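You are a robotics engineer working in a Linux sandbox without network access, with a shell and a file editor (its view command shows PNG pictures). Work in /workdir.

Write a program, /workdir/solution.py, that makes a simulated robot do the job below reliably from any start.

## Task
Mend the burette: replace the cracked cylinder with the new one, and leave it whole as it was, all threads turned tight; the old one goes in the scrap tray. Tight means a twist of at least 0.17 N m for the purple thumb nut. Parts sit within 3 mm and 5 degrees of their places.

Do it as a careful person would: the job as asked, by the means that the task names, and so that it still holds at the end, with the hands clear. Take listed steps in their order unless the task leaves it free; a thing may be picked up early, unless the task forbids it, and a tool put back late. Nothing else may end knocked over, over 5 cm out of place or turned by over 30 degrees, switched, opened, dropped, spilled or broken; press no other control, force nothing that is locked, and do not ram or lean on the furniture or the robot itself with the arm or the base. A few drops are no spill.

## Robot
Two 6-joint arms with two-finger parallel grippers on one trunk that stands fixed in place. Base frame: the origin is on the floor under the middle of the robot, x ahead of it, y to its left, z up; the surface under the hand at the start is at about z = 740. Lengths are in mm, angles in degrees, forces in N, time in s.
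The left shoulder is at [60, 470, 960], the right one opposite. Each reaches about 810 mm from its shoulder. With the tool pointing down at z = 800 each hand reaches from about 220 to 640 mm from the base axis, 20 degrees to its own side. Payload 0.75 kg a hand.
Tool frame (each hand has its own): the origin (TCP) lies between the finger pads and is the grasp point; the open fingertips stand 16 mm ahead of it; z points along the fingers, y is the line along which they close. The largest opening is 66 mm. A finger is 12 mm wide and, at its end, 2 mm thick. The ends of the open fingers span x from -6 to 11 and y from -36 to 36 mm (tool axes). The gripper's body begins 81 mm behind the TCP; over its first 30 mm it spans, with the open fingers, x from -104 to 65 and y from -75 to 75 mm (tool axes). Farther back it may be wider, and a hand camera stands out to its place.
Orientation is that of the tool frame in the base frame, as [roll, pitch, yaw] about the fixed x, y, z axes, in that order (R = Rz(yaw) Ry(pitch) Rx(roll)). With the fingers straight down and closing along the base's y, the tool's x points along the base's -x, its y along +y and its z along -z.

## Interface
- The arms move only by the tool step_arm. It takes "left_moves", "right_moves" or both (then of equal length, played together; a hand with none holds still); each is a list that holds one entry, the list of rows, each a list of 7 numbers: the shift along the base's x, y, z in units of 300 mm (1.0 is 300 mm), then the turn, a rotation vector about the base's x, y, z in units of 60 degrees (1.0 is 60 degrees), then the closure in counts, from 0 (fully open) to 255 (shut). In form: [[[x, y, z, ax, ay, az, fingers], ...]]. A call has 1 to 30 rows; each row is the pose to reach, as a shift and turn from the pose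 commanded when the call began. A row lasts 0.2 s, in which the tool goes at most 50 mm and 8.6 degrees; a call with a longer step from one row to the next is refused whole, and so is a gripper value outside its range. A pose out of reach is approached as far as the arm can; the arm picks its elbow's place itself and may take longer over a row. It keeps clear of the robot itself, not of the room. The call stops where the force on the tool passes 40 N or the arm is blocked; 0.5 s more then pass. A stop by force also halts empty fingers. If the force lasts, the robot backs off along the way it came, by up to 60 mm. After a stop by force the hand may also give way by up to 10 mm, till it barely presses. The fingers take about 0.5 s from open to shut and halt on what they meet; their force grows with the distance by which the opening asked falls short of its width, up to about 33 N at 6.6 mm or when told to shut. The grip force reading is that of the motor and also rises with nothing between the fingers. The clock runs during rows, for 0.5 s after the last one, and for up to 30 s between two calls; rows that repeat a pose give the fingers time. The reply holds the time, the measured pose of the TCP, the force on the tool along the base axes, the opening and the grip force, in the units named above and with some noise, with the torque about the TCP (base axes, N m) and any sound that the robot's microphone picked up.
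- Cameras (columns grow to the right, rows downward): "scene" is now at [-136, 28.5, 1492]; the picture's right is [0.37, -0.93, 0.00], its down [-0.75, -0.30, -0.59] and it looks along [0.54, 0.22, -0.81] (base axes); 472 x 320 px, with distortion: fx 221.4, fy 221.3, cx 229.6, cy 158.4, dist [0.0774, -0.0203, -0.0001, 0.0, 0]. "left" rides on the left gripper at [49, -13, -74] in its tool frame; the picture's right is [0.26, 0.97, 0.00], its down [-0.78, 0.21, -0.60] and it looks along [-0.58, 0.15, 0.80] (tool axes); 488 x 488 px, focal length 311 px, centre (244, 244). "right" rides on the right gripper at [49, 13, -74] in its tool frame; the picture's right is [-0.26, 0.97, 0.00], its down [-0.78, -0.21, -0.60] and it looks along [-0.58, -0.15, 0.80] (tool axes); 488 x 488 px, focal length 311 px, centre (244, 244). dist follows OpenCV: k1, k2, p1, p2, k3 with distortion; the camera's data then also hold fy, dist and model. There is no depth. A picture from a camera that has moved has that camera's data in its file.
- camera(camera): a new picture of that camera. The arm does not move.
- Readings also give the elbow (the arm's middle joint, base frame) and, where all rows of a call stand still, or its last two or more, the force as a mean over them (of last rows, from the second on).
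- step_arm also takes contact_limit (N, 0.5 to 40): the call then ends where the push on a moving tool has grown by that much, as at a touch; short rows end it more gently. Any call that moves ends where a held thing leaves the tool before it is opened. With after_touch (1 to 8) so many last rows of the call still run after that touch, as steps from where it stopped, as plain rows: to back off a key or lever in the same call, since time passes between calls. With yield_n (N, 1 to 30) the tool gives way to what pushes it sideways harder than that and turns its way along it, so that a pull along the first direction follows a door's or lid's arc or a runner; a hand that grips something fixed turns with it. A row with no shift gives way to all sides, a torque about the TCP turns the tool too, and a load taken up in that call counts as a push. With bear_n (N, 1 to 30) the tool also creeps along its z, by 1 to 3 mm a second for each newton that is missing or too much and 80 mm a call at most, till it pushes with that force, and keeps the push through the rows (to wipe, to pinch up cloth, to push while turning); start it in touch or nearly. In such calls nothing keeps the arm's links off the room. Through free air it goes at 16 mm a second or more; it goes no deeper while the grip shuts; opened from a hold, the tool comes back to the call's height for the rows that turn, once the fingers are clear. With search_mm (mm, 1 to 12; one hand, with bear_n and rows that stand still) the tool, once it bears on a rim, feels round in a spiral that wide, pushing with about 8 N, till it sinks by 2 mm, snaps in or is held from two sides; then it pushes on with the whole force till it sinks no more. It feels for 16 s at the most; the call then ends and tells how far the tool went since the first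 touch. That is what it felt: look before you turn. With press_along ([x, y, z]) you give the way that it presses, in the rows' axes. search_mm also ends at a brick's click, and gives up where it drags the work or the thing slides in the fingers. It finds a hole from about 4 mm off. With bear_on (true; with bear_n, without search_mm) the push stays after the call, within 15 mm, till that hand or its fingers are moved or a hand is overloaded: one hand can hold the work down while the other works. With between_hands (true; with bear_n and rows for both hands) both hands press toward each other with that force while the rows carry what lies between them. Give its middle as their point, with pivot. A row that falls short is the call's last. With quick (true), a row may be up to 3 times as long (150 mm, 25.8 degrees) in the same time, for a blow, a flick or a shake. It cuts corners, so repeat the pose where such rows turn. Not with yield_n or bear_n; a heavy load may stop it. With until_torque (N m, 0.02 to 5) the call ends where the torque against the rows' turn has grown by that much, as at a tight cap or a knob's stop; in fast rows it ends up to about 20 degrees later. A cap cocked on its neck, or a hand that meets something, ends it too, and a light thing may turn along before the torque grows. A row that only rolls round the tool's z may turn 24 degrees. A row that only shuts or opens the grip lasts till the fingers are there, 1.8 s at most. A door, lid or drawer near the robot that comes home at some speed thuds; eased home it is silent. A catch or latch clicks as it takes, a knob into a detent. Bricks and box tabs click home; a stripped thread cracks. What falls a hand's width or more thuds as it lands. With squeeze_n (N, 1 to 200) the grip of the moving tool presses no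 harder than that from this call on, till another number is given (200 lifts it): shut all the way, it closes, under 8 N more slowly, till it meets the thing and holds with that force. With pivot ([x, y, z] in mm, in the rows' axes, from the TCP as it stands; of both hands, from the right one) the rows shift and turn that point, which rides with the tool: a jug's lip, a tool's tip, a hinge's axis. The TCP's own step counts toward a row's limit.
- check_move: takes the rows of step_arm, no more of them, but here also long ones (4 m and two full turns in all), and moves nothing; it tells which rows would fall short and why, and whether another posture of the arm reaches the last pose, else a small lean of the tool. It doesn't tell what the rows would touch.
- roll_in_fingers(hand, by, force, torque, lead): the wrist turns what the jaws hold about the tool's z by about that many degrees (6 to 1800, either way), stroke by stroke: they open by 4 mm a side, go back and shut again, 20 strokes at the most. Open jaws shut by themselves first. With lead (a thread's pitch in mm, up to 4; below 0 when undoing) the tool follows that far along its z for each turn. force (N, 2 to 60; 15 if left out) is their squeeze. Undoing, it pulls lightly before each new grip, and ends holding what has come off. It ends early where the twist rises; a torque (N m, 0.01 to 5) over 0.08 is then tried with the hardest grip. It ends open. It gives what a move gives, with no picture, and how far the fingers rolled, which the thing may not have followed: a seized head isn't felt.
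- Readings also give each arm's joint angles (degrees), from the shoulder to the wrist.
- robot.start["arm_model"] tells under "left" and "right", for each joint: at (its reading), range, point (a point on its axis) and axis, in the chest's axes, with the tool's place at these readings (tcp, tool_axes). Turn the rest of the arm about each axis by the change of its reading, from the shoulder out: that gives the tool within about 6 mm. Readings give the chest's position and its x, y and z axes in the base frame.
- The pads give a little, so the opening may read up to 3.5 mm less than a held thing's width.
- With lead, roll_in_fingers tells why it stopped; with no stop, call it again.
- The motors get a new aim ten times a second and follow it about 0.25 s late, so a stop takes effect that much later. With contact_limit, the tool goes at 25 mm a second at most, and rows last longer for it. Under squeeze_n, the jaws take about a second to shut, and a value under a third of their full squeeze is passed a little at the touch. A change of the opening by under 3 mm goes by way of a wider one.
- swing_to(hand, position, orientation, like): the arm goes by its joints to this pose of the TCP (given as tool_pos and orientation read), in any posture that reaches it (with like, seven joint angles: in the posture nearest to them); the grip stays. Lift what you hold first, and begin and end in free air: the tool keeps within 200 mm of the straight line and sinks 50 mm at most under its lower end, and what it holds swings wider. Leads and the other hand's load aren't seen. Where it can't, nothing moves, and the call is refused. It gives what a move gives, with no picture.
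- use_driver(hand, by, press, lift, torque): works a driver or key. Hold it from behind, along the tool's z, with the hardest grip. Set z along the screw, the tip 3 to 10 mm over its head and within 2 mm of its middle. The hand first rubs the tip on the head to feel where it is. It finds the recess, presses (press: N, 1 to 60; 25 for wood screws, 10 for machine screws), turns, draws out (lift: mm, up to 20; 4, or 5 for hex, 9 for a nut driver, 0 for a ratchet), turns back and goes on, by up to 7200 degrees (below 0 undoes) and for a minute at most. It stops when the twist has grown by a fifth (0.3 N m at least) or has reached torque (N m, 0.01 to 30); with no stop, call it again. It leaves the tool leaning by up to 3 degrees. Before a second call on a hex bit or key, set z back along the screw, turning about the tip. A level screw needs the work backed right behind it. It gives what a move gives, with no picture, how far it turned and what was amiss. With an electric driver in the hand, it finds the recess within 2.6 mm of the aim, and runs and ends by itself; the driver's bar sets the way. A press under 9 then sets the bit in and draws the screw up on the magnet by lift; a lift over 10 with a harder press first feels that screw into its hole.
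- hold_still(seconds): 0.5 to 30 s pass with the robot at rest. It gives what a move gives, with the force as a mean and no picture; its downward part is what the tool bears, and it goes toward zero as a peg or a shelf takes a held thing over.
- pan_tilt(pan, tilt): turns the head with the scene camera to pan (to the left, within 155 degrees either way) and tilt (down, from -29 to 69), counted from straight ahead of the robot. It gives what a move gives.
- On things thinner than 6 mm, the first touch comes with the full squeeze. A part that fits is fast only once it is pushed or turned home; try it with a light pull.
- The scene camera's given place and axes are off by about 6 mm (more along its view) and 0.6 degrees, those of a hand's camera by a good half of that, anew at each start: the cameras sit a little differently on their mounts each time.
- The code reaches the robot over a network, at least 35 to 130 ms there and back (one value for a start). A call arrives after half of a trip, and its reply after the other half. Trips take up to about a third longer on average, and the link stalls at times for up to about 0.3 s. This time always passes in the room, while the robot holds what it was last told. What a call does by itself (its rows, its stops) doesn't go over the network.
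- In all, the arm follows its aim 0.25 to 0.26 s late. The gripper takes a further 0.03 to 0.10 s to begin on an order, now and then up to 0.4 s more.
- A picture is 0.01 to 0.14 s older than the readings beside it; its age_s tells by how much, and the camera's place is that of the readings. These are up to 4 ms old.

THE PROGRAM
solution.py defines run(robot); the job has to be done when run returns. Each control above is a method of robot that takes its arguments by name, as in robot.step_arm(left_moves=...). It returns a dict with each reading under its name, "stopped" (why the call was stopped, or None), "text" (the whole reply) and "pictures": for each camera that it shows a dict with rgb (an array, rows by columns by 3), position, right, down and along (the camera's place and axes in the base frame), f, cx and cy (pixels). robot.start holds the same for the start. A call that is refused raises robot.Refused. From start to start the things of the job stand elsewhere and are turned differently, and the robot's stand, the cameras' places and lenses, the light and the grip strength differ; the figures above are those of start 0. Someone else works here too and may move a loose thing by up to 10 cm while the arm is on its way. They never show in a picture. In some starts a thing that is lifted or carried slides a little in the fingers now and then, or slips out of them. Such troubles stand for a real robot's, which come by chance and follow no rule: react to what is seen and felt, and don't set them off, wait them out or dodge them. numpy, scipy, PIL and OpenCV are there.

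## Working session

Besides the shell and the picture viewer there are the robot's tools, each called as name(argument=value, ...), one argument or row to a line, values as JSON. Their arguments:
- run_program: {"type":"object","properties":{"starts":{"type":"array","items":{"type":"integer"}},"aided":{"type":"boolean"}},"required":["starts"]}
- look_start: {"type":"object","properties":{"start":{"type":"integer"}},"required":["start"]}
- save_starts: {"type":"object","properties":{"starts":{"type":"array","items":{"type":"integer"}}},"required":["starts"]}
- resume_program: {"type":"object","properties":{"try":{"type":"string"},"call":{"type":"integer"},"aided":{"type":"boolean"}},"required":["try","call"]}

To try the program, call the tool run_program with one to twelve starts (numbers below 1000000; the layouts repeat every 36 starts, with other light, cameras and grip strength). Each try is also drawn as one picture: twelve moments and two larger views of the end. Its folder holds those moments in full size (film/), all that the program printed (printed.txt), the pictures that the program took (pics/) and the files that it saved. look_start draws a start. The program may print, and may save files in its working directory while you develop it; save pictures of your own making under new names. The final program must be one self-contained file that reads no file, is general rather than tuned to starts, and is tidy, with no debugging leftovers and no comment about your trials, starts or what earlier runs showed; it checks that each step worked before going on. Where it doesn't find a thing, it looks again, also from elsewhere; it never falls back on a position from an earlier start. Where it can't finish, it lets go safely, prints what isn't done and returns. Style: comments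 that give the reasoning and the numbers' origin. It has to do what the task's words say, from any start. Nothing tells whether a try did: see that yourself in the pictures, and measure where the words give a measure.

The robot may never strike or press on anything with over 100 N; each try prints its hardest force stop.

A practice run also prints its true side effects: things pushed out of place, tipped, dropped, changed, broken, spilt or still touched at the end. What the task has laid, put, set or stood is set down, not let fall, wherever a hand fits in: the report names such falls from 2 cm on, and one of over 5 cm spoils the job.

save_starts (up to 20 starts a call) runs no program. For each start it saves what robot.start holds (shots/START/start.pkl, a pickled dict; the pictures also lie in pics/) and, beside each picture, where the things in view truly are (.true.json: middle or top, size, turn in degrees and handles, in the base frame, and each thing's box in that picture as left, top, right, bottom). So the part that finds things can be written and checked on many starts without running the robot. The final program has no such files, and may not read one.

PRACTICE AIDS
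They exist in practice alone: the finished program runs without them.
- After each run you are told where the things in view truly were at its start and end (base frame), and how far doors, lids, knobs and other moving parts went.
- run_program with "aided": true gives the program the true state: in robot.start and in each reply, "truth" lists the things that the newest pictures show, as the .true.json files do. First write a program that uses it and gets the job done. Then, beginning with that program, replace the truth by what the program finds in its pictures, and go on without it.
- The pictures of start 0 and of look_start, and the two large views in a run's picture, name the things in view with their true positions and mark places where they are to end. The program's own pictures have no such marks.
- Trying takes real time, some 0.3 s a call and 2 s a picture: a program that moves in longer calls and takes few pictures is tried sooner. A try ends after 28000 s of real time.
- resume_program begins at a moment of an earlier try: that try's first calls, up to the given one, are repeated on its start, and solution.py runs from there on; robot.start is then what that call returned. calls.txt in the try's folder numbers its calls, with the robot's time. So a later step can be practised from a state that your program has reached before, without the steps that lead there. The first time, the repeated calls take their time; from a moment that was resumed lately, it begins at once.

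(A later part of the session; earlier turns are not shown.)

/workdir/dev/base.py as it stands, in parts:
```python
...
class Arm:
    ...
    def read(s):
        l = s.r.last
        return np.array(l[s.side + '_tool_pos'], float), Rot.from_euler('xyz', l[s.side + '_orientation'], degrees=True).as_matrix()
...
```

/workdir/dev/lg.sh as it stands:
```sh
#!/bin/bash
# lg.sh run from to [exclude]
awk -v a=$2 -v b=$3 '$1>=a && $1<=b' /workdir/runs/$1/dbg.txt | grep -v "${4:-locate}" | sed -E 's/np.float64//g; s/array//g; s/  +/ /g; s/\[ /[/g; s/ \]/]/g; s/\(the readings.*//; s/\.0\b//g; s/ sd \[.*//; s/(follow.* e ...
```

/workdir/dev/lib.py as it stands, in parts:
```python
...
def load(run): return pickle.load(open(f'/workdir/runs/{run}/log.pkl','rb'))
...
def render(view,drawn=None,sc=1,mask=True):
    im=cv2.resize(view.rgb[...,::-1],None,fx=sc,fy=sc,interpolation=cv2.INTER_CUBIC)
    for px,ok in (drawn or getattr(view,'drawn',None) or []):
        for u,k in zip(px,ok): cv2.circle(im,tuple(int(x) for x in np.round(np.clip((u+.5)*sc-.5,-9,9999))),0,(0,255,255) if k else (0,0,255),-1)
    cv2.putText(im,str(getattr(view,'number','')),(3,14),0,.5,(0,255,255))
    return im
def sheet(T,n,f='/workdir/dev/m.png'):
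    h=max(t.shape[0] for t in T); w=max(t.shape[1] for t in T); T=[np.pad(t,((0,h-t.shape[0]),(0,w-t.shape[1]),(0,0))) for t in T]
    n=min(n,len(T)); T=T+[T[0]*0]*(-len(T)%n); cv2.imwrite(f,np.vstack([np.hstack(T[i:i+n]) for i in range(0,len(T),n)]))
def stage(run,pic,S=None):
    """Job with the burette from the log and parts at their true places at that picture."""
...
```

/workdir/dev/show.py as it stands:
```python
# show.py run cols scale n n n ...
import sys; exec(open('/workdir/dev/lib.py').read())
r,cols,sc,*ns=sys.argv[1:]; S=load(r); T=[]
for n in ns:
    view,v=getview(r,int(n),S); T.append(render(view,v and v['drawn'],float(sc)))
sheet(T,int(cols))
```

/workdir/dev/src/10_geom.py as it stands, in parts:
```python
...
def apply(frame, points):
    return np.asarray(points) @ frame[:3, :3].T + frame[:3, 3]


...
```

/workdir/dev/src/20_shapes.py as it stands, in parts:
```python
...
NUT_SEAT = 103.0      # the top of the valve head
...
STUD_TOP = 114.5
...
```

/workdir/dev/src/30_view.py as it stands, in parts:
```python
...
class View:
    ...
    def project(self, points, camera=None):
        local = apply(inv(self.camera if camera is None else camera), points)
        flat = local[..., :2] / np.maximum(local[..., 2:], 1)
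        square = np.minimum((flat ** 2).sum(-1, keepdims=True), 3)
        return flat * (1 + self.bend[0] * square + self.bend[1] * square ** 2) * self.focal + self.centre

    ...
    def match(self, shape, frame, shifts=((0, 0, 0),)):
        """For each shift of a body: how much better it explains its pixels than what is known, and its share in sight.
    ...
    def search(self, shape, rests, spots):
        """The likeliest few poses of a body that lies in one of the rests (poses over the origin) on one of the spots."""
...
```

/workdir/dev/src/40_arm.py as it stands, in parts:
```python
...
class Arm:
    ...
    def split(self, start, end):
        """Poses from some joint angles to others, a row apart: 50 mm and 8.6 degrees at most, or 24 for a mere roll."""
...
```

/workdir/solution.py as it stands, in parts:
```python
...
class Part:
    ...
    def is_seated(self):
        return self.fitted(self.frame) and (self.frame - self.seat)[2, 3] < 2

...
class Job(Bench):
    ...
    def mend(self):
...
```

```bash
cd /workdir; cat dev/zoom.py; cat dev/lib.py; ls runs/025_start1005; cat runs/025_start1005/printed.txt | head; python3 dev/zoom.py 025_start1005 2 4 60 449.2,75.7,856 85 85o 86 86o
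```

```text
# zoom.py run cols scale half x,y,z n n n : crops about a world point
import sys; exec(open('/workdir/dev/lib.py').read())
r,cols,sc,h,*ns=sys.argv[1:]; S=load(r); T=[]; sc=float(sc); h=int(h)
for n in ns:
    if ',' in n: p=np.array([float(x) for x in n.split(',')]); continue
    over=n.endswith('o'); view,v=getview(r,int(n.strip('o')),S); u=view.project(p) if len(p)==3 else p
    im=render(view,v and v['drawn'] if over else None,sc); T.append(cv2.getRectSubPix(im,(int(2*h*sc),)*2,tuple(np.round(u*sc)+.5)))
sheet(T,int(cols))
import glob,re,json
for _f in sorted(glob.glob('/workdir/dev/src/*.py')): exec(compile(open(_f).read(),_f,'exec'))
if 'run' not in globals(): run=None
exec(open('/workdir/dev/hook.py').read()); _S['echo']=True
def shot(s): return pickle.load(open(f'/workdir/shots/{s}/start.pkl','rb'))
def true_things(s): return {t['name']:t for c in('scene','left','right') for t in json.load(open(f'/workdir/shots/{s%36}/pics/000_{c}.true.json'))['things']}
def load(run): return pickle.load(open(f'/workdir/runs/{run}/log.pkl','rb'))
def picfile(run,n): return sorted(f for f in glob.glob(f'/workdir/runs/{run}/pics/*.png') if '/000_' not in f)[n-1]
def picture(f):
    p=json.load(open(f[:-3]+'json')); p['rgb']=cv2.imread(f)[...,::-1].copy(); return p
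def getpic(S,n):
    p=[p for _,_,o in S['log'] for p in o['pictures'].values()][n-1]; return {**p,'rgb':cv2.imdecode(S['pics'][n-1],1)}
def getview(run,n,S=None,key='camera'):
    S=S or load(run); v=[v for v in S['views'] if v['n']==n]
    if not v: view=View(getpic(S,n)); view.number=n; return view,None
    v=v[0]; view=View(getpic(S,n),v[key]); view.number=n
    for side in(-1,1):
        o=view.project(finger(v['gap'],side),v['mount']).astype(np.int32); cv2.fillPoly(view.open,[o],0); cv2.polylines(view.open,[o],True,0,11)
    return view,v
def render(view,drawn=None,sc=1,mask=True):
    im=cv2.resize(view.rgb[...,::-1],None,fx=sc,fy=sc,interpolation=cv2.INTER_CUBIC)
    for px,ok in (drawn or getattr(view,'drawn',None) or []):
        for u,k in zip(px,ok): cv2.circle(im,tuple(int(x) for x in np.round(np.clip((u+.5)*sc-.5,-9,9999))),0,(0,255,255) if k else (0,0,255),-1)
    cv2.putText(im,str(getattr(view,'number','')),(3,14),0,.5,(0,255,255))
    return im
def sheet(T,n,f='/workdir/dev/m.png'):
    h=max(t.shape[0] for t in T); w=max(t.shape[1] for t in T); T=[np.pad(t,((0,h-t.shape[0]),(0,w-t.shape[1]),(0,0))) for t in T]
    n=min(n,len(T)); T=T+[T[0]*0]*(-len(T)%n); cv2.imwrite(f,np.vstack([np.hstack(T[i:i+n]) for i in range(0,len(T),n)]))
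def stage(run,pic,S=None):
    """Job with the burette from the log and parts at their true places at that picture."""
    S=S or load(run); e=_S['echo']; _S['echo']=False; _S['mute']=True; job=Job(Logged(None,(run,0))); ov=getview('',1,S)[0]; job.overview=lambda pan:ov
    for a in job.arms: a.move=lambda *a,**k:None
    job.survey(); view,v=getview('',pic,S); job.arm=job.arms[v['side']=='right']
    for m in re.finditer(r'measure (.*?) pic (\d+) \[.*?\] share (\S+) (\d+) \[(.*?)\]',open(f'/workdir/runs/{run}/dbg.txt').read()):
        if int(m[2])<pic and float(m[3])>.7 and int(m[4])>19: next(p for p in job.parts if p.name==m[1]).frame=job.burette@from_six(np.array(m[5].split(),float))
    _S['echo']=e; return job,view
calls.txt
dbg.txt
film
film.png
log.pkl
pics
printed.txt
solution.py
Trying again: the left thumb nut does not go down to its seat.
Trying again: the left thumb nut does not go down to its seat.
Trying again: the left thumb nut does not go down to its seat.
Giving up: the left thumb nut does not go down to its seat. Not done: put the left thumb nut back and tighten it; put the right thumb nut back and tighten it.
```

View /workdir/dev/m.png

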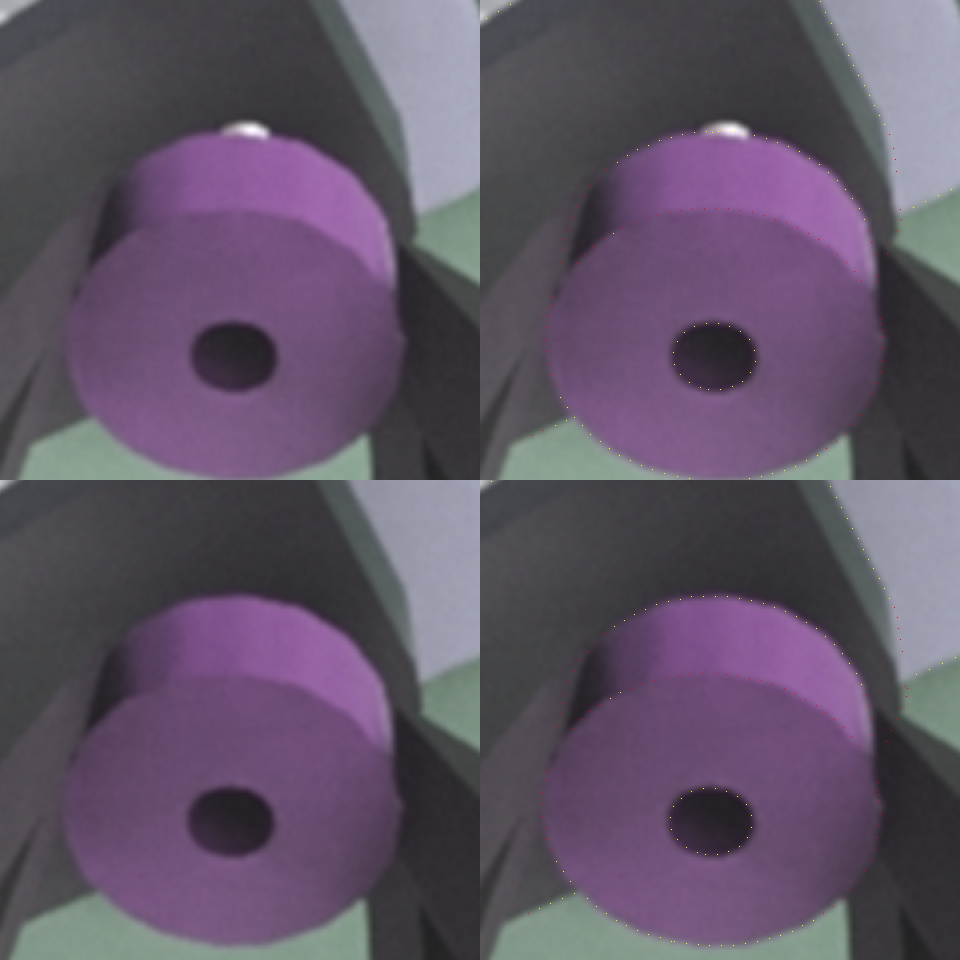

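```bash
cd /workdir; python3 dev/show.py 025_start1005 2 2 83 85; dev/lg.sh 025_start1005 257 300 "locate\|inhand" 210 | head -40
```

```text
257 474s put left thumb nut 1.3 [449.2 75.7 849.]
258 478s follow left [449.2 75.7 898.9] err [0.3 -0.3 7.7] F [-9.6, 11.2, -1.9] gap 23.4 
260 479s follow left [448.5 75.8 878.5] err [-0.3 -0.2 0.4] F [-4.9, 3.8, -2.7] gap 23.4 
262 482s follow left [449.0 76.4 874.7] err [0.1 0.3 -3.0] F [-6.2, 7, -3.3] gap 23.4 
263 483s follow left [449.4 75.4 878.0] err [0.4 -0.6 0.2] F [-5.2, 4.7, -3.1] gap 23.4 
264 484s follow left [449.5 75.6 878.2] err [0.5 -0.4 0.3] F [-3.4, 2.7, -2.7] gap 23.4 
265 486s follow left [448.9 76.6 876.7] err [-0.0 0.5 -1.0] F [-0.7, 0.6, -2.2] gap 23.4 
266 487s follow left [449.1 75.9 877.9] err [0.2 -0.1 0.1] F [-10.5, 11.9, -3.8] gap 23.4 
268 490s follow left [448.8 75.6 874.5] err [-0.2 -0.3 5.6] F [-6.6, 6.4, 1.7] gap 23.4 
270 492s follow left [448.9 75.3 879.7] err [-0.0 -0.6 -2.9] F [12.5, -13.5, 1.7] gap 23.4 
271 493s follow left [448.6 76.4 877.7] err [-0.3 0.4 0.0] F [-7.8, 8.5, -3] gap 23.4 
274 496s follow left [448.9 75.4 874.4] err [-0.0 -0.6 5.6] F [4.3, -4.1, 8] gap 23.4 
276 498s follow left [449.2 75.4 881.4] err [0.2 -0.4 -1.3] F [7.2, -8.4, 0.5] gap 23.4 
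277 500s follow left [449.5 75.2 879.7] err [0.4 -0.6 1.9] F [3.9, -5.5, 0.7] gap 23.4 
278 501s follow left [449.4 75.2 878.8] err [0.3 -0.6 1.0] F [3.8, -4, 0.7] gap 23.4 
279 503s follow left [448.4 76.5 877.9] err [-0.6 0.5 0.2] F [-11.4, 10.9, -4] gap 23.4 
280 504s follow left [448.7 76.4 878.2] err [-0.3 0.4 0.5] F [-10.6, 11.6, -4] gap 23.4 
283 507s follow left [448.5 75.8 873.7] err [-0.4 -0.2 4.9] F [-5.4, 4.6, 3.4] gap 23.4 
285 509s follow left [448.8 75.5 881.3] err [-0.2 -0.4 -1.4] F [8.3, -9.3, 1.3] gap 23.4 
286 510s follow left [448.0 76.6 876.7] err [-0.9 0.6 -0.9] F [-5.2, 5.2, -2.7] gap 23.4 
287 512s follow left [448.3 76.4 877.8] err [-0.6 0.4 0.1] F [-11.2, 9.8, -3.3] gap 23.4 
288 513s follow left [450.0 75.1 880.2] err [1.0 -0.8 2.4] F [1.2, -1.4, -0.6] gap 23.4 
289 515s follow left [449.0 76.0 879.1] err [0. 0.1 1.3] F [6.7, -6.2, 0.2] gap 23.4 
290 516s follow left [448.6 76.2 877.3] err [-0.3 0.2 -0.3] F [-10.9, 9.9, -3.3] gap 23.4 
293 519s follow left [449.4 75.8 874.5] err [0.5 -0.2 5.7] F [5.3, -6.9, 7.6] gap 23.4 
295 521s follow left [449.8 75.4 884.3] err [0.7 -0.5 1.5] F [0.9, -1.3, -0.8] gap 23.4 
296 522s follow left [449.0 75.7 878.3] err [-0.0 -0.3 0.5] F [-3.3, 3.5, -1.8] gap 23.4 
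299 525s follow left [448.7 75.5 874.7] err [-0.2 -0.5 5.9] F [-8.4, 8.6, 0.9] gap 23.4 
```

View /workdir/dev/m.png

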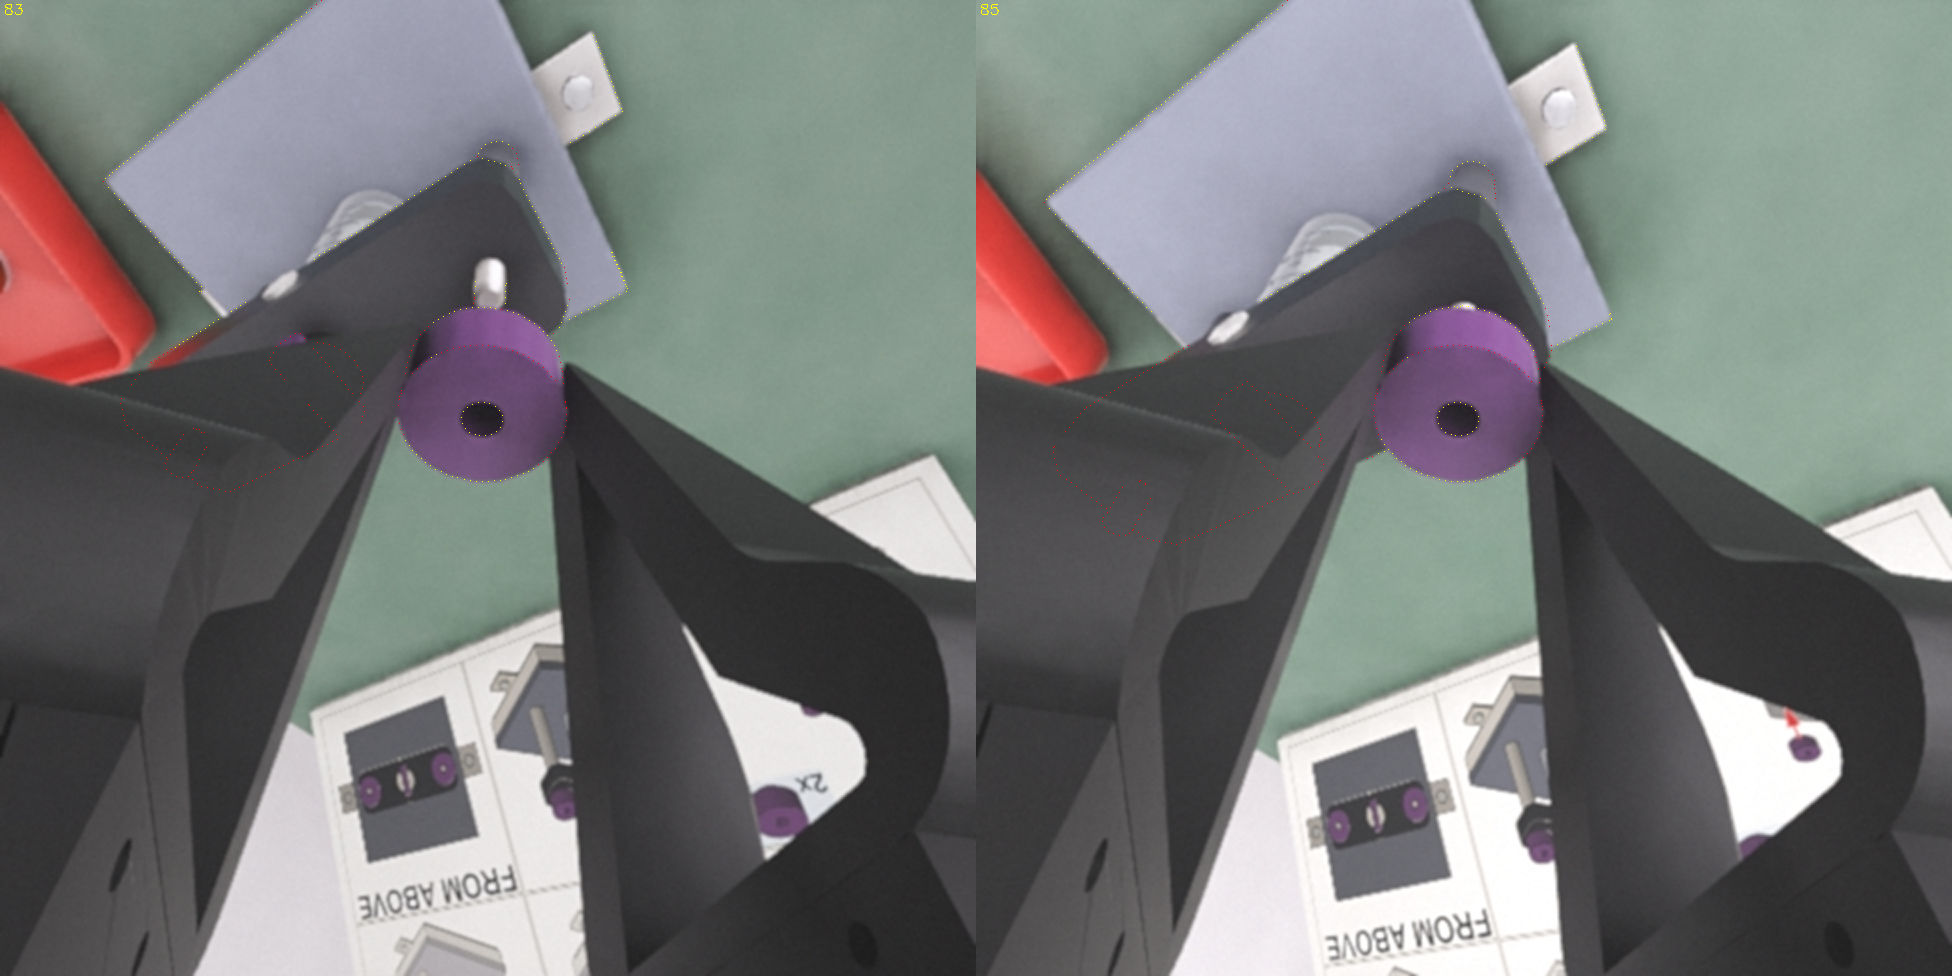

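```bash
cd /workdir; cat > dev/an30.py <<'E'
import sys; exec(open('/workdir/dev/lib.py').read())
T=[]
for a in sys.argv[1:]:
    run,n,y=a.split(':'); n=int(n); y=float(y); S=load(run)
    job,view=stage(run,n,S); v=[v for v in S['views'] if v['n']==n][0]
    sc=8; im=render(view,v['drawn'],sc)
    for px,ok in v['drawn']:
        for u,k in zip(px,ok): cv2.circle(im,tuple(int(x) for x in np.round(np.clip((u+.5)*sc-.5,-9,9999))),2,(0,255,255) if k else (0,0,255),-1)
    an=np.radians(np.arange(0,360,10))
    for z in (NUT_SEAT,STUD_TOP):
        P=apply(job.burette,np.c_[3*np.cos(an),y+3*np.sin(an),0*an+z])
        cv2.polylines(im,[np.round((view.project(P)+.5)*sc-.5).astype(np.int32)],True,(0,255,0),1)
    u=view.project(apply(job.burette,(0,y,109)))
    T.append(cv2.getRectSubPix(im,(480,480),tuple(np.round(u*sc)+.5)))
sheet(T,4)
E
for r in 1009 1010 1001 1008 1002 1003; do grep -A3 "put .* thumb nut.* 849" runs/025_start$r/dbg.txt | grep "put\|locate" | cut -c1-60 | tr '\n' ' '; echo; done
```

```text
255 478s put left thumb nut 1.36 [458.32  67.53 849.  ] 257 482s locate left pic 82 [-1.04  0.3  -0.18  0.05  0.37   291 520s put left thumb nut 2.23 [458.32  67.53 849.  ] 293 522s locate left pic 98 [-0.11  0.19 -0.03 -0.05  0.   - 328 562s put left thumb nut 3.54 [458.32  67.53 849.  ] 330 564s locate left pic 114 [ 0.1  -0.19 -0.05 -0.05 -0.04  372 614s put left thumb nut 5.07 [458.32  67.53 849.  ] 374 616s locate left pic 130 [ 0.24  0.07 -0.17  0.02 -0.01  
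253 515s put left thumb nut 1.23 [499.24 219.62 849.  ] 255 518s locate left pic 82 [-0.4  -0.1  -0.81  0.05  0.4  - 294 562s put left thumb nut 6.81 [499.24 219.62 849.  ] 296 564s locate left pic 98 [ 0.15  0.2  -0.34  0.03 -0.05 - 334 608s put left thumb nut 10.2 [499.24 219.62 849.  ] 336 610s locate left pic 114 [ 0.22 -0.5  -0.45 -0.04  0.07  413 737s put right thumb nut 1.34 [501.69 131.66 849.  ] 415 741s locate left pic 133 [-0.33  0.01  0.64 -0.04  0.25  
197 381s put left thumb nut 1.21 [448.15 259.03 849.  ] 199 385s locate left pic 73 [-0.34 -0.02 -0.6   0.06  0.56 - 287 534s put right thumb nut 1.41 [448.68 171.03 849.  ] 289 538s locate left pic 97 [-0.43 -0.34  0.01 -0.04  0.3    
222 436s put left thumb nut 1.16 [444.8  223.99 849.  ] 224 440s locate left pic 73 [-0.38  0.6  -1.06  0.08  0.62 - 336 606s put right thumb nut 1.21 [444.29 135.99 849.  ] 338 610s locate left pic 103 [-0.55 -0.25 -0.12 -0.11  0.21  
208 395s put left thumb nut 1.19 [446.83 218.36 849.  ] 210 398s locate left pic 73 [-0.31  0.17 -0.69 -0.04  0.23 - 290 525s put right thumb nut 1.18 [446.78 130.36 849.  ] 292 529s locate left pic 92 [-0.89 -0.53 -0.1  -0.1   0.36 - 
265 498s put left thumb nut 1.24 [446.37 181.04 849.  ] 267 502s locate left pic 87 [-0.36  0.75 -0.57 -0.02  0.29 - 343 628s put right thumb nut 1.22 [446.56  93.04 849.  ] 345 632s locate left pic 106 [-0.48 -0.36  0.07 -0.    0.23  
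```

```bash
cd /workdir; python3 dev/an30.py 025_start1005:83:44 025_start1009:82:44 025_start1010:82:44 025_start1010:133:-44 025_start1001:73:44 025_start1008:73:44 025_start1002:73:44 025_start1003:87:44
```

```text
(no output)
```

View /workdir/dev/m.png

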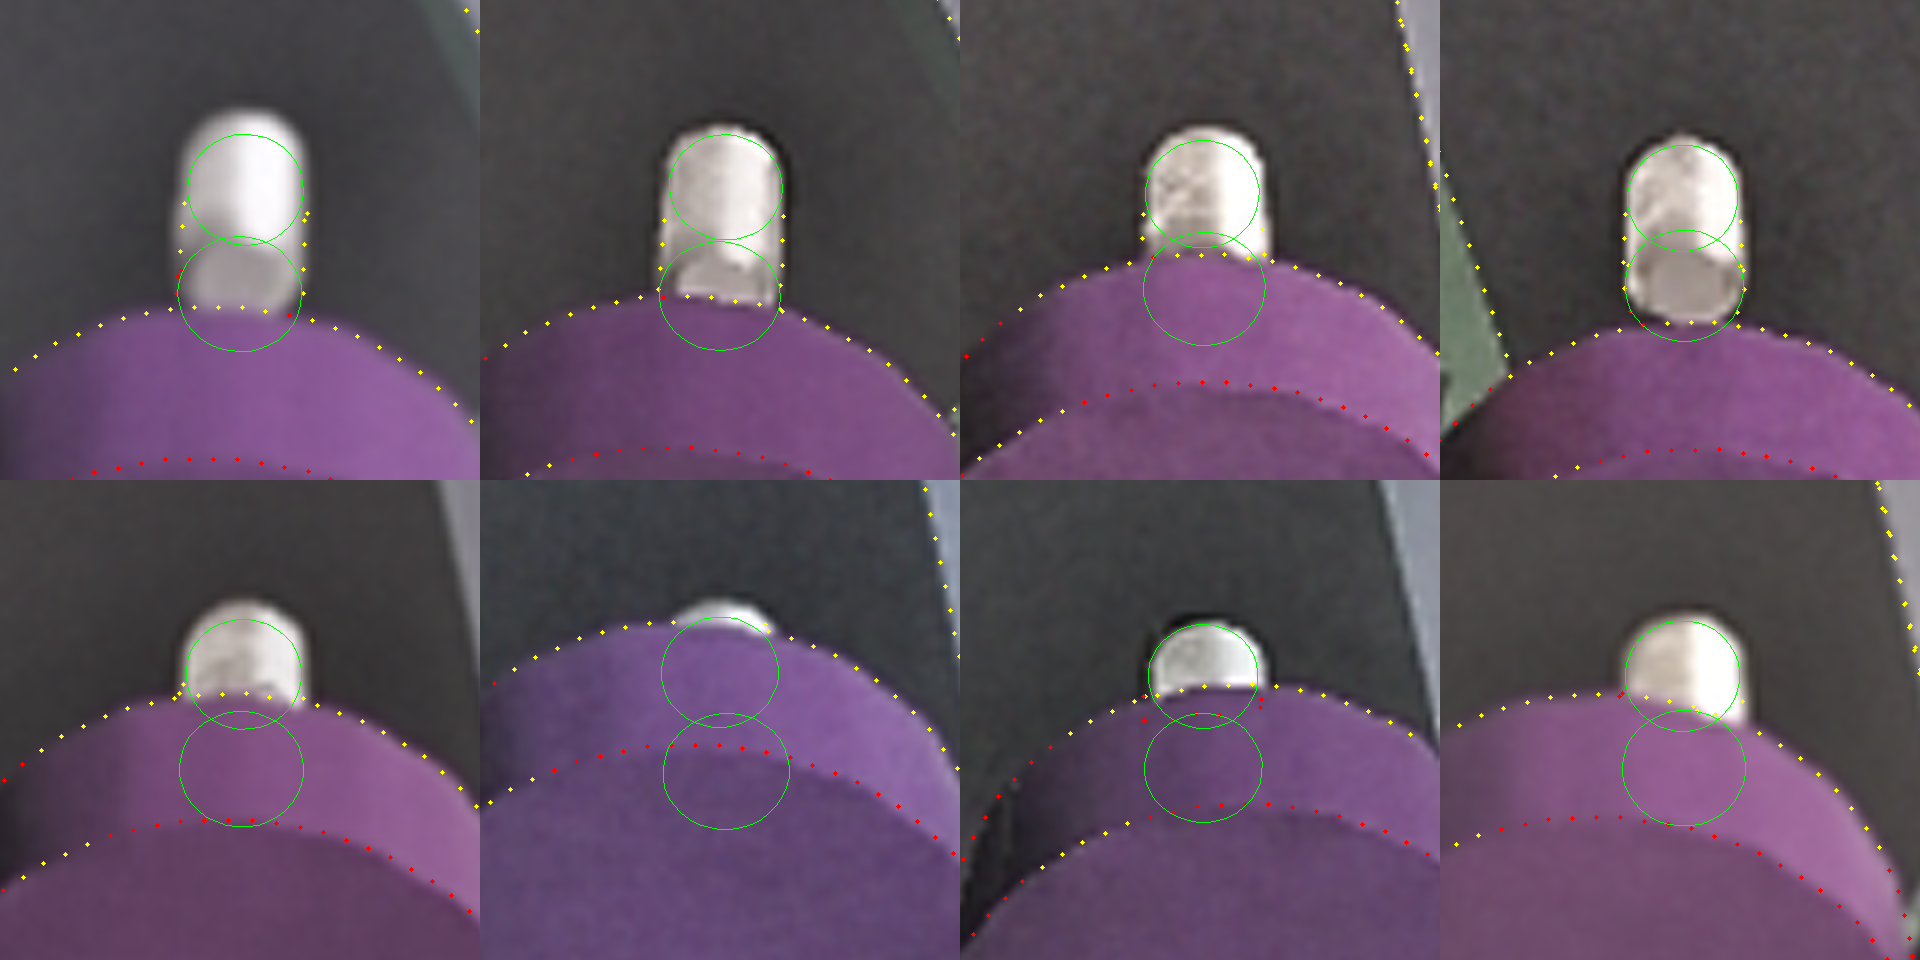

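```bash
cd /workdir; diff dev/src_021/20_shapes.py dev/src/20_shapes.py | cut -c1-200; grep -n "def check_hold" -A22 dev/src_021/60_job.py | cut -c1-180; grep -n "def look" -A10 dev/src_021/50_bench.py | cut -c1-180;  grep -n "def insert" -A16 dev/src_021/60_job.py | cut -c1-180
```

```text
7c7
< # solid's sides and for its top.
---
> # solid's sides and for what faces up.
10a11
> GRAPHITE = ((0.52, 0.2, 0.0), (0.6, 0.23, 0.0))
13a15
> LEVER = ((0.7, 0.85, 0.0),) * 2
53c55
<         """How far along each ray it enters the body (inf for never), and whether by the top."""
---
>         """How far along each ray it enters the body (inf for never), and that face's normal."""
58c60
<         return np.where((0 < entry) & (entry < leave), entry, np.inf), entries[:, -1] == entry
---
>         return np.where((0 < entry) & (entry < leave), entry, np.inf), self.normals[entries.argmax(1)]
114,117c116,119
< HEAD_SHAPE = [prism(np.vstack([HEAD_OUTLINE, -HEAD_OUTLINE]), 0, NUT_SEAT - SEAT, BLACK), rod(9.1, 15, 19.6, STEEL),
<               block(11.5, 3.2, 19.6, 26.2, PURPLE), block(21, 5, 2, 13, None)]
< NUT_SHAPE = [rod(NUT_RADIUS, 4.1, NUT_HEIGHT, PURPLE), rod(3.1, 14, NUT_HEIGHT + 0.01, SHADE), rod(7, 0, 4.1, None)]
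< TUBE_SHAPE = [rod(TUBE_RADIUS, 0, TUBE_HEIGHT, GLASS), rod(11, 59, TUBE_HEIGHT + 0.01, BORE)]
---
> HEAD_SHAPE = [prism(np.vstack([HEAD_OUTLINE, -HEAD_OUTLINE]), 0, NUT_SEAT - SEAT, GRAPHITE), rod(9.1, 15, 19.4, (GRAPHITE[1], STEEL[1])),
>               block(11.5, 3.2, 19.4, 26.2, LEVER), block(21, 5, 2, 13, None), *(rod(3.5, 14, 15.01, SHADE, y) for y in (-STUD_Y, STUD_Y))]
> NUT_SHAPE = [rod(NUT_RADIUS, 4.1, NUT_HEIGHT, PURPLE), rod(7, 0, 4.1, PURPLE), rod(3.1, -0.01, NUT_HEIGHT + 0.01, SHADE)]
> TUBE_SHAPE = [rod(TUBE_RADIUS, 0, TUBE_HEIGHT, GLASS), rod(11, -0.01, TUBE_HEIGHT + 0.01, BORE)]
118a121,122
> # The ink on a cylinder, as from and to (degrees from its front), height and thickness: ticks, then numerals.
> SCALE = [*((-20 if tick % 2 else -31, -6, 13.7 + 6.6 * tick, 1) for tick in range(7)), (0, 10, 26.9, 4), (0, 22, 40.1, 4), (0, 22, 53.3, 4)]
86:    def check_hold(self):
87-        """Make sure that the part is still between the fingers, and see how it sits there: it may slide."""
88-        part, arm = self.held, self.arm
89-        if arm.gap < part.width - 3.5:
90-            raise Trouble(f"the {part.name} is not between the fingers")
91-        view, pads = self.look(), shift(z=part.depth)
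92-        six, _, share, count = view.fit([(part.shape, arm.tool @ self.in_hand)], arm.tool @ pads, spread(2, 0.4, 2, 0.6, 4, 0.6),
93-                                        self.bodies(part), 18)
94-        note("inhand", part.name, "pic", view.number, six, "share %.2f" % share, count, "at", to_six(inv(self.burette) @ arm.tool @ pads @ from_six(six) @ inv(pads) @ self.in_ha
95-        if share > 0.45:
96-            self.in_hand = pads @ from_six(six) @ inv(pads) @ self.in_hand
97-        return view
98-
99-    def confirm(self, part):
100-        """Look at the part that the hand is about to take: someone may have moved it."""
101-        before, view = part.frame, self.look()
102-        if part.fitted(part.frame):
103-            return
104-        if not self.spot(view, part):
105-            self.find(part)
106-        change = to_six(inv(before) @ part.frame)
107-        if norm(change[:3]) > 25 or (norm(change[3:]) > 15 and not part.is_round):
108-            raise Trouble(f"the {part.name} is not where it was")
144:    def look(self):
145-        view = self.arm.look()
146-        base, *others = self.bodies()
147-        view.anchored = self.arm.locate(view, [base], others)
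148-        return view
149-
150-    def measure(self, view, part, frame, doubt=6):
151-        """Fit the part to the picture, starting from a pose that is good to `doubt` mm. Tells whether it is there."""
152-        reach = np.clip(2.5 * doubt * view.focal / norm(frame[:3, 3] - view.camera[:3, 3]), 10, 45)
153-        six, _, share, count = view.fit([(part.shape, frame)], frame, spread(doubt, doubt, 2, turn_z=0.01 if part.is_round else doubt),
154-                                        self.bodies(part), reach)
144:    def insert(self, place):
145-        """Slide the held part down the piston or the studs, with only tenths of a mm of play."""
146-        part, arm = self.held, self.arm
147-        for _ in range(5):
148-            for _ in range(2):
149-                arm.settle(shift(z=part.entry + 3) @ place @ inv(self.in_hand))
150-                self.check_hold()
151-            arm.settle(shift(z=part.entry + 3) @ place @ inv(self.in_hand))
152-            if self.lower(place, part.entry - 6) < part.entry - 2.5 and self.lower(place, -2.5) < 1.5:
153-                return
154-            arm.move(shift(z=part.entry + 8) @ place @ inv(self.in_hand), speed=5, free=False)
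155-        raise Trouble(f"the {part.name} does not go down to its seat")
156-
157-    def put(self, place):
158-        """Set the held part down at the place, let go, and see that it is there."""
159-        part, arm = self.held, self.arm
160-        strain, place = self.easiest(arm, part, [place], inv(self.in_hand))
```

```bash
cd /workdir; cat > dev/ins.py <<'E'
# insertion statistics: where the held part was seen (along tool x, y) when it went in or stuck
import sys,glob,re,numpy as np
np.set_printoptions(precision=1,suppress=True,linewidth=200)
what=sys.argv[2] if len(sys.argv)>2 else 'nut'
A=[]
for d in sorted(glob.glob(f'/workdir/runs/{sys.argv[1]}*')):
    out=[];cur=None
    for l in open(d+'/dbg.txt'):
        m=re.match(r'\d+ \S+ put (.*?) [\d.inf]+ \[(.*)\]',l)
        if m:
            z=float(m[2].split()[2]); cur=m[1] if z>760 and what in m[1] else None; z0=z-740
            if cur: out.append('|'+cur[0])
        if re.match(r'\d+ \S+ (route|measure)',l): cur=None
        m=re.search(r'inhand .* at \[(.*?)\]',l)
        if m and cur:
            s=np.array(m[1].split(),float); entry={'l':5.5,'r':5.5,'v':26.5,'n':25.5}[cur[0]]
            o=s[:2]-(0,{'l':44,'r':-44}.get(cur[0],0)); a=np.radians(s[5]); o=np.array([[np.cos(a),np.sin(a)],[-np.sin(a),np.cos(a)]])@o
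            h=s[2]-z0
            if h<entry+1.2:
                out.append(('IN' if h<entry-2.5 else 'x')+'(%.1f %.1f %.1f t%.0f)'%(*o,h,np.hypot(*s[3:5])))
                if h<1.5: A.append([*o,h])
    print(d[-9:],' '.join(out)[:int(sys.argv[3]) if len(sys.argv)>3 else 220])
A=np.array(A); np.set_printoptions(precision=2); print(len(A),A.mean(0),A.std(0))
E
python3 dev/ins.py 021; python3 dev/ins.py 022; python3 dev/ins.py 025 nut 330
```

```text
21_start1 |l IN(0.3 -0.0 0.3 t1) IN(0.3 0.1 0.2 t1) |r IN(0.3 -0.2 0.2 t0) IN(0.3 -0.2 0.1 t0)
1_start10 |l IN(0.1 -0.0 0.2 t0) IN(0.4 -0.1 0.3 t0) |r IN(0.2 0.2 1.4 t0) IN(0.3 0.2 1.4 t0)
1_start15 |l IN(-0.4 -0.5 0.8 t1) IN(0.4 -0.2 0.2 t0) |r IN(-0.4 0.0 0.5 t0) IN(-0.5 0.0 0.7 t0)
21_start2 |l IN(0.2 -0.2 0.2 t1) IN(0.1 -0.1 0.2 t0) |r IN(-0.0 -0.1 0.1 t0) IN(-0.0 -0.1 0.2 t0)
1_start20 |l x(-0.9 0.1 5.9 t0) IN(-0.3 0.1 0.6 t0) IN(0.0 0.0 0.7 t0) |r IN(0.4 0.1 -0.5 t1) IN(0.8 0.3 -0.4 t0)
1_start27 |l IN(0.0 -0.0 0.2 t0) IN(0.0 -0.0 0.1 t0) |r IN(0.5 0.1 0.2 t0) IN(0.3 0.0 0.2 t1)
21_start3 
1_start32 |l IN(0.1 -0.0 0.1 t1) IN(0.1 -0.0 0.2 t1) |r IN(0.2 -0.1 -0.3 t1) IN(0.6 0.3 -0.4 t0)
21_start4 |l IN(-0.2 0.0 2.5 t0) IN(0.2 -0.1 0.4 t1) |r IN(-0.6 0.1 0.5 t0) IN(-0.1 -0.0 0.4 t0)
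21_start5 |l IN(0.2 -0.1 0.5 t1) IN(0.7 0.1 0.5 t0) |r IN(0.2 0.1 -0.7 t0) IN(0.6 0.1 -0.6 t0)
21_start8 |l IN(0.2 -0.2 0.2 t1) IN(0.2 -0.1 0.3 t1) |r IN(0.8 0.0 1.6 t1) IN(1.0 0.2 0.0 t0)
21_start9 
38 [ 0.18 -0.01  0.25] [0.34 0.14 0.43]
22_start1 |l x(-0.3 0.1 4.1 t0) x(0.1 -0.2 4.3 t1) x(0.1 -0.4 4.3 t1) IN(-1.1 0.0 -0.3 t0) IN(-1.0 -0.1 0.0 t0) |r x(1.1 0.3 4.7 t1) IN(-0.1 0.4 0.2 t0) IN(0.3 0.5 0.5 t0)
2_start12 |l x(0.7 -0.3 5.2 t0) IN(-1.1 -0.3 -0.3 t0) IN(-0.7 -0.2 -0.1 t0) |r IN(-0.5 -0.2 0.0 t0) IN(-0.6 -0.2 0.1 t0)
2_start13 |l IN(-0.8 -0.3 0.0 t0) IN(-0.5 -0.3 0.2 t0) |r IN(-0.5 -0.4 0.2 t0) IN(-0.5 -0.3 0.2 t0)
2_start17 |l x(0.1 0.1 4.3 t0) x(0.2 -0.2 4.3 t0) x(0.2 -0.2 4.3 t0) IN(-1.1 -0.4 1.5 t0) IN(-0.8 -0.5 -0.3 t1) |r x(-1.4 0.2 5.4 t0) IN(-0.5 -0.4 -0.1 t1) IN(-0.6 -0.3 -0.0 t1)
2_start18 |l IN(-1.0 -0.1 -0.1 t1) IN(-0.6 -0.2 -0.1 t0) |r IN(-0.5 -0.1 0.2 t1) IN(-0.1 -0.1 0.2 t1)
2_start27 |l x(1.1 -0.5 5.0 t0) x(0.5 -0.5 5.1 t0) IN(-0.4 -0.8 0.6 t0) IN(-0.3 -0.7 0.5 t0) |r IN(0.2 -0.6 -0.2 t0) IN(0.2 -0.6 -0.2 t0)
22_start3 |l x(0.3 0.0 5.0 t0) x(1.1 -0.8 5.6 t0) x(0.4 -0.4 5.3 t0) IN(-0.8 -0.2 0.3 t1) IN(-0.4 -0.4 0.2 t0) |r IN(-0.2 -0.3 -0.1 t1) IN(-0.2 -0.2 -0.1 t0)
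22_start9 |l IN(0.9 0.5 1.3 t0) IN(0.6 0.2 -0.3 t1) |r IN(-0.2 0.7 0.2 t1) IN(-0.2 0.6 0.3 t1)
31 [-0.39 -0.15  0.09] [0.47 0.36 0.34]
start1000 |l IN(-0.9 -0.5 -0.1 t0) IN(-0.5 -0.3 -0.1 t0) |r IN(-0.2 -0.3 -0.0 t0) IN(-0.4 -0.4 -0.1 t0)
start1001 |l x(0.2 -0.2 4.3 t2) IN(-0.9 -0.3 -0.3 t0) IN(-1.0 -0.2 -0.3 t0) |r IN(-0.6 -0.2 0.1 t0) IN(-0.2 -0.4 0.0 t0)
start1002 |l IN(-0.3 0.6 -0.7 t0) IN(-0.4 0.5 -0.6 t0) |r IN(-0.4 0.6 0.1 t0) IN(-0.4 0.5 0.2 t0)
start1003 |l IN(-0.3 -0.2 -0.2 t1) IN(-0.4 -0.2 -0.2 t0) |r x(-0.1 -1.0 5.5 t0) IN(0.4 -0.7 2.1 t0) IN(-0.1 -0.2 -0.1 t0)
start1004 |l IN(-0.3 -0.6 0.5 t0) IN(-0.4 -0.6 0.5 t0) |r IN(0.1 -0.4 0.0 t0) IN(0.5 -0.4 0.1 t0)
start1005 |l x(0.3 -0.3 5.3 t0) x(0.2 -0.3 5.2 t0) x(-0.3 -0.4 4.5 t0) x(0.3 -0.1 5.2 t0) x(0.5 -0.4 5.6 t0) |l x(-0.0 -0.2 4.7 t0) x(0.3 -0.3 5.3 t0) x(-0.3 -0.4 5.0 t0) x(0.4 -0.6 5.2 t0) x(0.4 -0.1 5.3 t0) |l x(-0.6 -0.5 4.2 t0) x(-0.3 -0.3 4.4 t0) x(-0.3 -0.2 4.6 t0) x(-0.0 -0.2 4.9 t0) x(0.2 -0.2 5.1 t0) |l x(-0.1 -0.3 4.7 t0) x(0.1 
start1006 |l x(-0.3 0.3 4.1 t0) IN(-1.0 -0.2 -0.4 t0) IN(-1.1 -0.2 -0.4 t0) |r IN(-0.6 -0.3 0.2 t0) IN(-0.4 -0.3 0.2 t0)
start1007 |l x(0.4 0.0 5.0 t0) x(0.7 0.1 5.2 t0) x(0.6 0.2 5.3 t1) x(3.0 0.1 5.9 t1) IN(-1.1 0.3 -0.0 t0) IN(-1.1 0.2 0.0 t0) |r x(-0.1 -0.4 5.0 t0) IN(-0.0 0.3 2.7 t0) IN(-0.3 0.3 0.5 t0)
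start1008 |l x(2.0 0.0 5.8 t2) x(1.7 0.5 5.9 t4) x(3.8 0.2 6.1 t1) IN(-1.2 -0.5 0.2 t0) IN(-1.1 -0.5 0.2 t0) |r x(0.4 -0.2 4.9 t0) x(0.9 0.1 6.5 t0) IN(-0.5 -0.4 0.2 t0) IN(-0.4 -0.5 0.2 t1)
start1009 |l x(0.6 -0.4 4.7 t3) x(0.6 -0.1 5.2 t1) x(0.2 -0.4 4.8 t0) x(0.4 -0.2 4.7 t1) x(1.1 -0.3 5.1 t1) |l x(1.0 -0.5 5.6 t0) x(1.0 -0.3 5.4 t0) x(1.3 -0.2 5.3 t3) x(0.8 -0.4 5.3 t1) x(0.5 -0.0 4.8 t2) |l x(1.1 -0.1 5.4 t1) x(0.4 -0.0 4.9 t2) x(0.2 0.0 5.0 t0) x(0.9 -0.1 5.3 t0) x(1.0 -0.1 5.6 t1) |l x(0.6 0.0 5.7 t0) x(0.8 -0.4 6.2 t
start1010 |l x(0.5 -0.2 4.7 t2) x(0.2 0.0 4.0 t9) x(-0.1 0.2 4.2 t4) x(0.5 -0.4 5.0 t4) x(0.9 -0.5 4.9 t9) |l x(1.1 0.1 4.8 t3) x(1.1 0.0 4.6 t3) x(0.9 0.1 5.3 t0) x(3.7 0.1 5.9 t1) x(1.1 -0.4 4.9 t1) |l IN(-0.3 -0.1 1.4 t0) IN(-0.8 -0.0 -0.4 t0) |r IN(-0.4 -0.1 0.1 t0) IN(-0.4 -0.2 0.1 t0)
start1011 |l x(0.3 0.0 3.9 t1) x(1.2 0.0 5.2 t1) IN(-0.3 -0.3 0.1 t0) IN(-0.4 -0.4 0.3 t0) |r IN(-0.1 -0.3 -0.1 t0) IN(-0.1 -0.3 -0.1 t0)
38 [-0.49 -0.18  0.02] [0.38 0.32 0.36]
```

```bash
cd /workdir; nproc; free -g | head -2; tail -qn1 runs/025_*/dbg.txt | cut -c1-80; diff <(cat dev/src/*.py dev/hook.py) runs/025_start1005/solution.py | head -5
```

```text
2
               total        used        free      shared  buff/cache   available
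Mem:               3           0           3           0           0           3
383 729s real 1136.29 cpu 126.76 pics 115
365 659s real 1050.39 cpu 80.52 pics 112
371 652s real 1041.89 cpu 72.63 pics 107
436 775s real 1175.65 cpu 77.97 pics 121
419 727s real 1077.98 cpu 66.73 pics 116
437 691s real 1055.62 cpu 67.48 pics 150
420 795s real 1185.52 cpu 112.87 pics 124
478 849s real 1228.9 cpu 78.26 pics 128
441 764s real 1174.99 cpu 101.15 pics 121
421 677s real 1045.89 cpu 69.73 pics 149
496 867s real 1362.3 cpu 140.11 pics 148
400 713s real 1069.03 cpu 82.95 pics 117
```

```bash
cd /workdir; cat > dev/rec.py <<'E'
# record every look of a run (offline replay with the sources that made it) -> runs/X/looks.pkl
import sys,pickle
for runname in sys.argv[1:]:
    G={}; exec(compile(open(f'/workdir/runs/{runname}/solution.py').read(),'s','exec'),G); G['_S']['mute']=True
    Job,Logged=G['Job'],G['Logged']; R=[]
    look0=Job.look; hold0=Job.check_hold
    def look(self):
        a=self.arm; e=dict(side=a.side,d0=a.doubt.copy(),e0=a.errors.copy(),mount=a.mount)
        v=look0(self)
        e.update(n=v.number,joints=a.joints,gap=a.gap,d1=a.doubt.copy(),burette=self.burette,leaf=[f for _,f in self.fixtures[2:]],
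                 parts={p.name:p.frame for p in self.parts if p.frame is not None and not(p.lost and p.fell)},held=self.held and self.held.name,in_hand=self.in_hand,
                 seated=self.head is not self.held and not self.head.lost and self.head.is_seated(),hold=False,anchored=v.anchored)
        R.append(e); return v
    def hold(self):
        v=hold0(self); R[-1]['hold']=True; R[-1]['in_hand1']=self.in_hand; return v
    Job.look=look; Job.check_hold=hold
    try: Job(Logged(None,(runname,10**6))).mend()
    except G['ReplayEnd'] as e: print(e)
    pickle.dump(R,open(f'/workdir/runs/{runname}/looks.pkl','wb')); print(runname,len(R),G['_S']['n'],flush=True)
E
export OMP_NUM_THREADS=1 OPENBLAS_NUM_THREADS=1; time (ls -d runs/025_* | xargs -n1 basename | xargs -P2 -n1 python3 dev/rec.py 2>&1 | grep -v "Trying\|mended\|Giving")
```

```text
025_start1001 109 112
025_start1000 112 115
025_start1002 104 107
025_start1003 116 121
025_start1004 113 116
025_start1005 145 150
025_start1006 119 124
025_start1007 123 128
025_start1009 144 149
025_start1008 118 121
025_start1011 114 117
025_start1010 143 148
real	7m55.378s
user	14m47.903s
sys	0m17.643s
```

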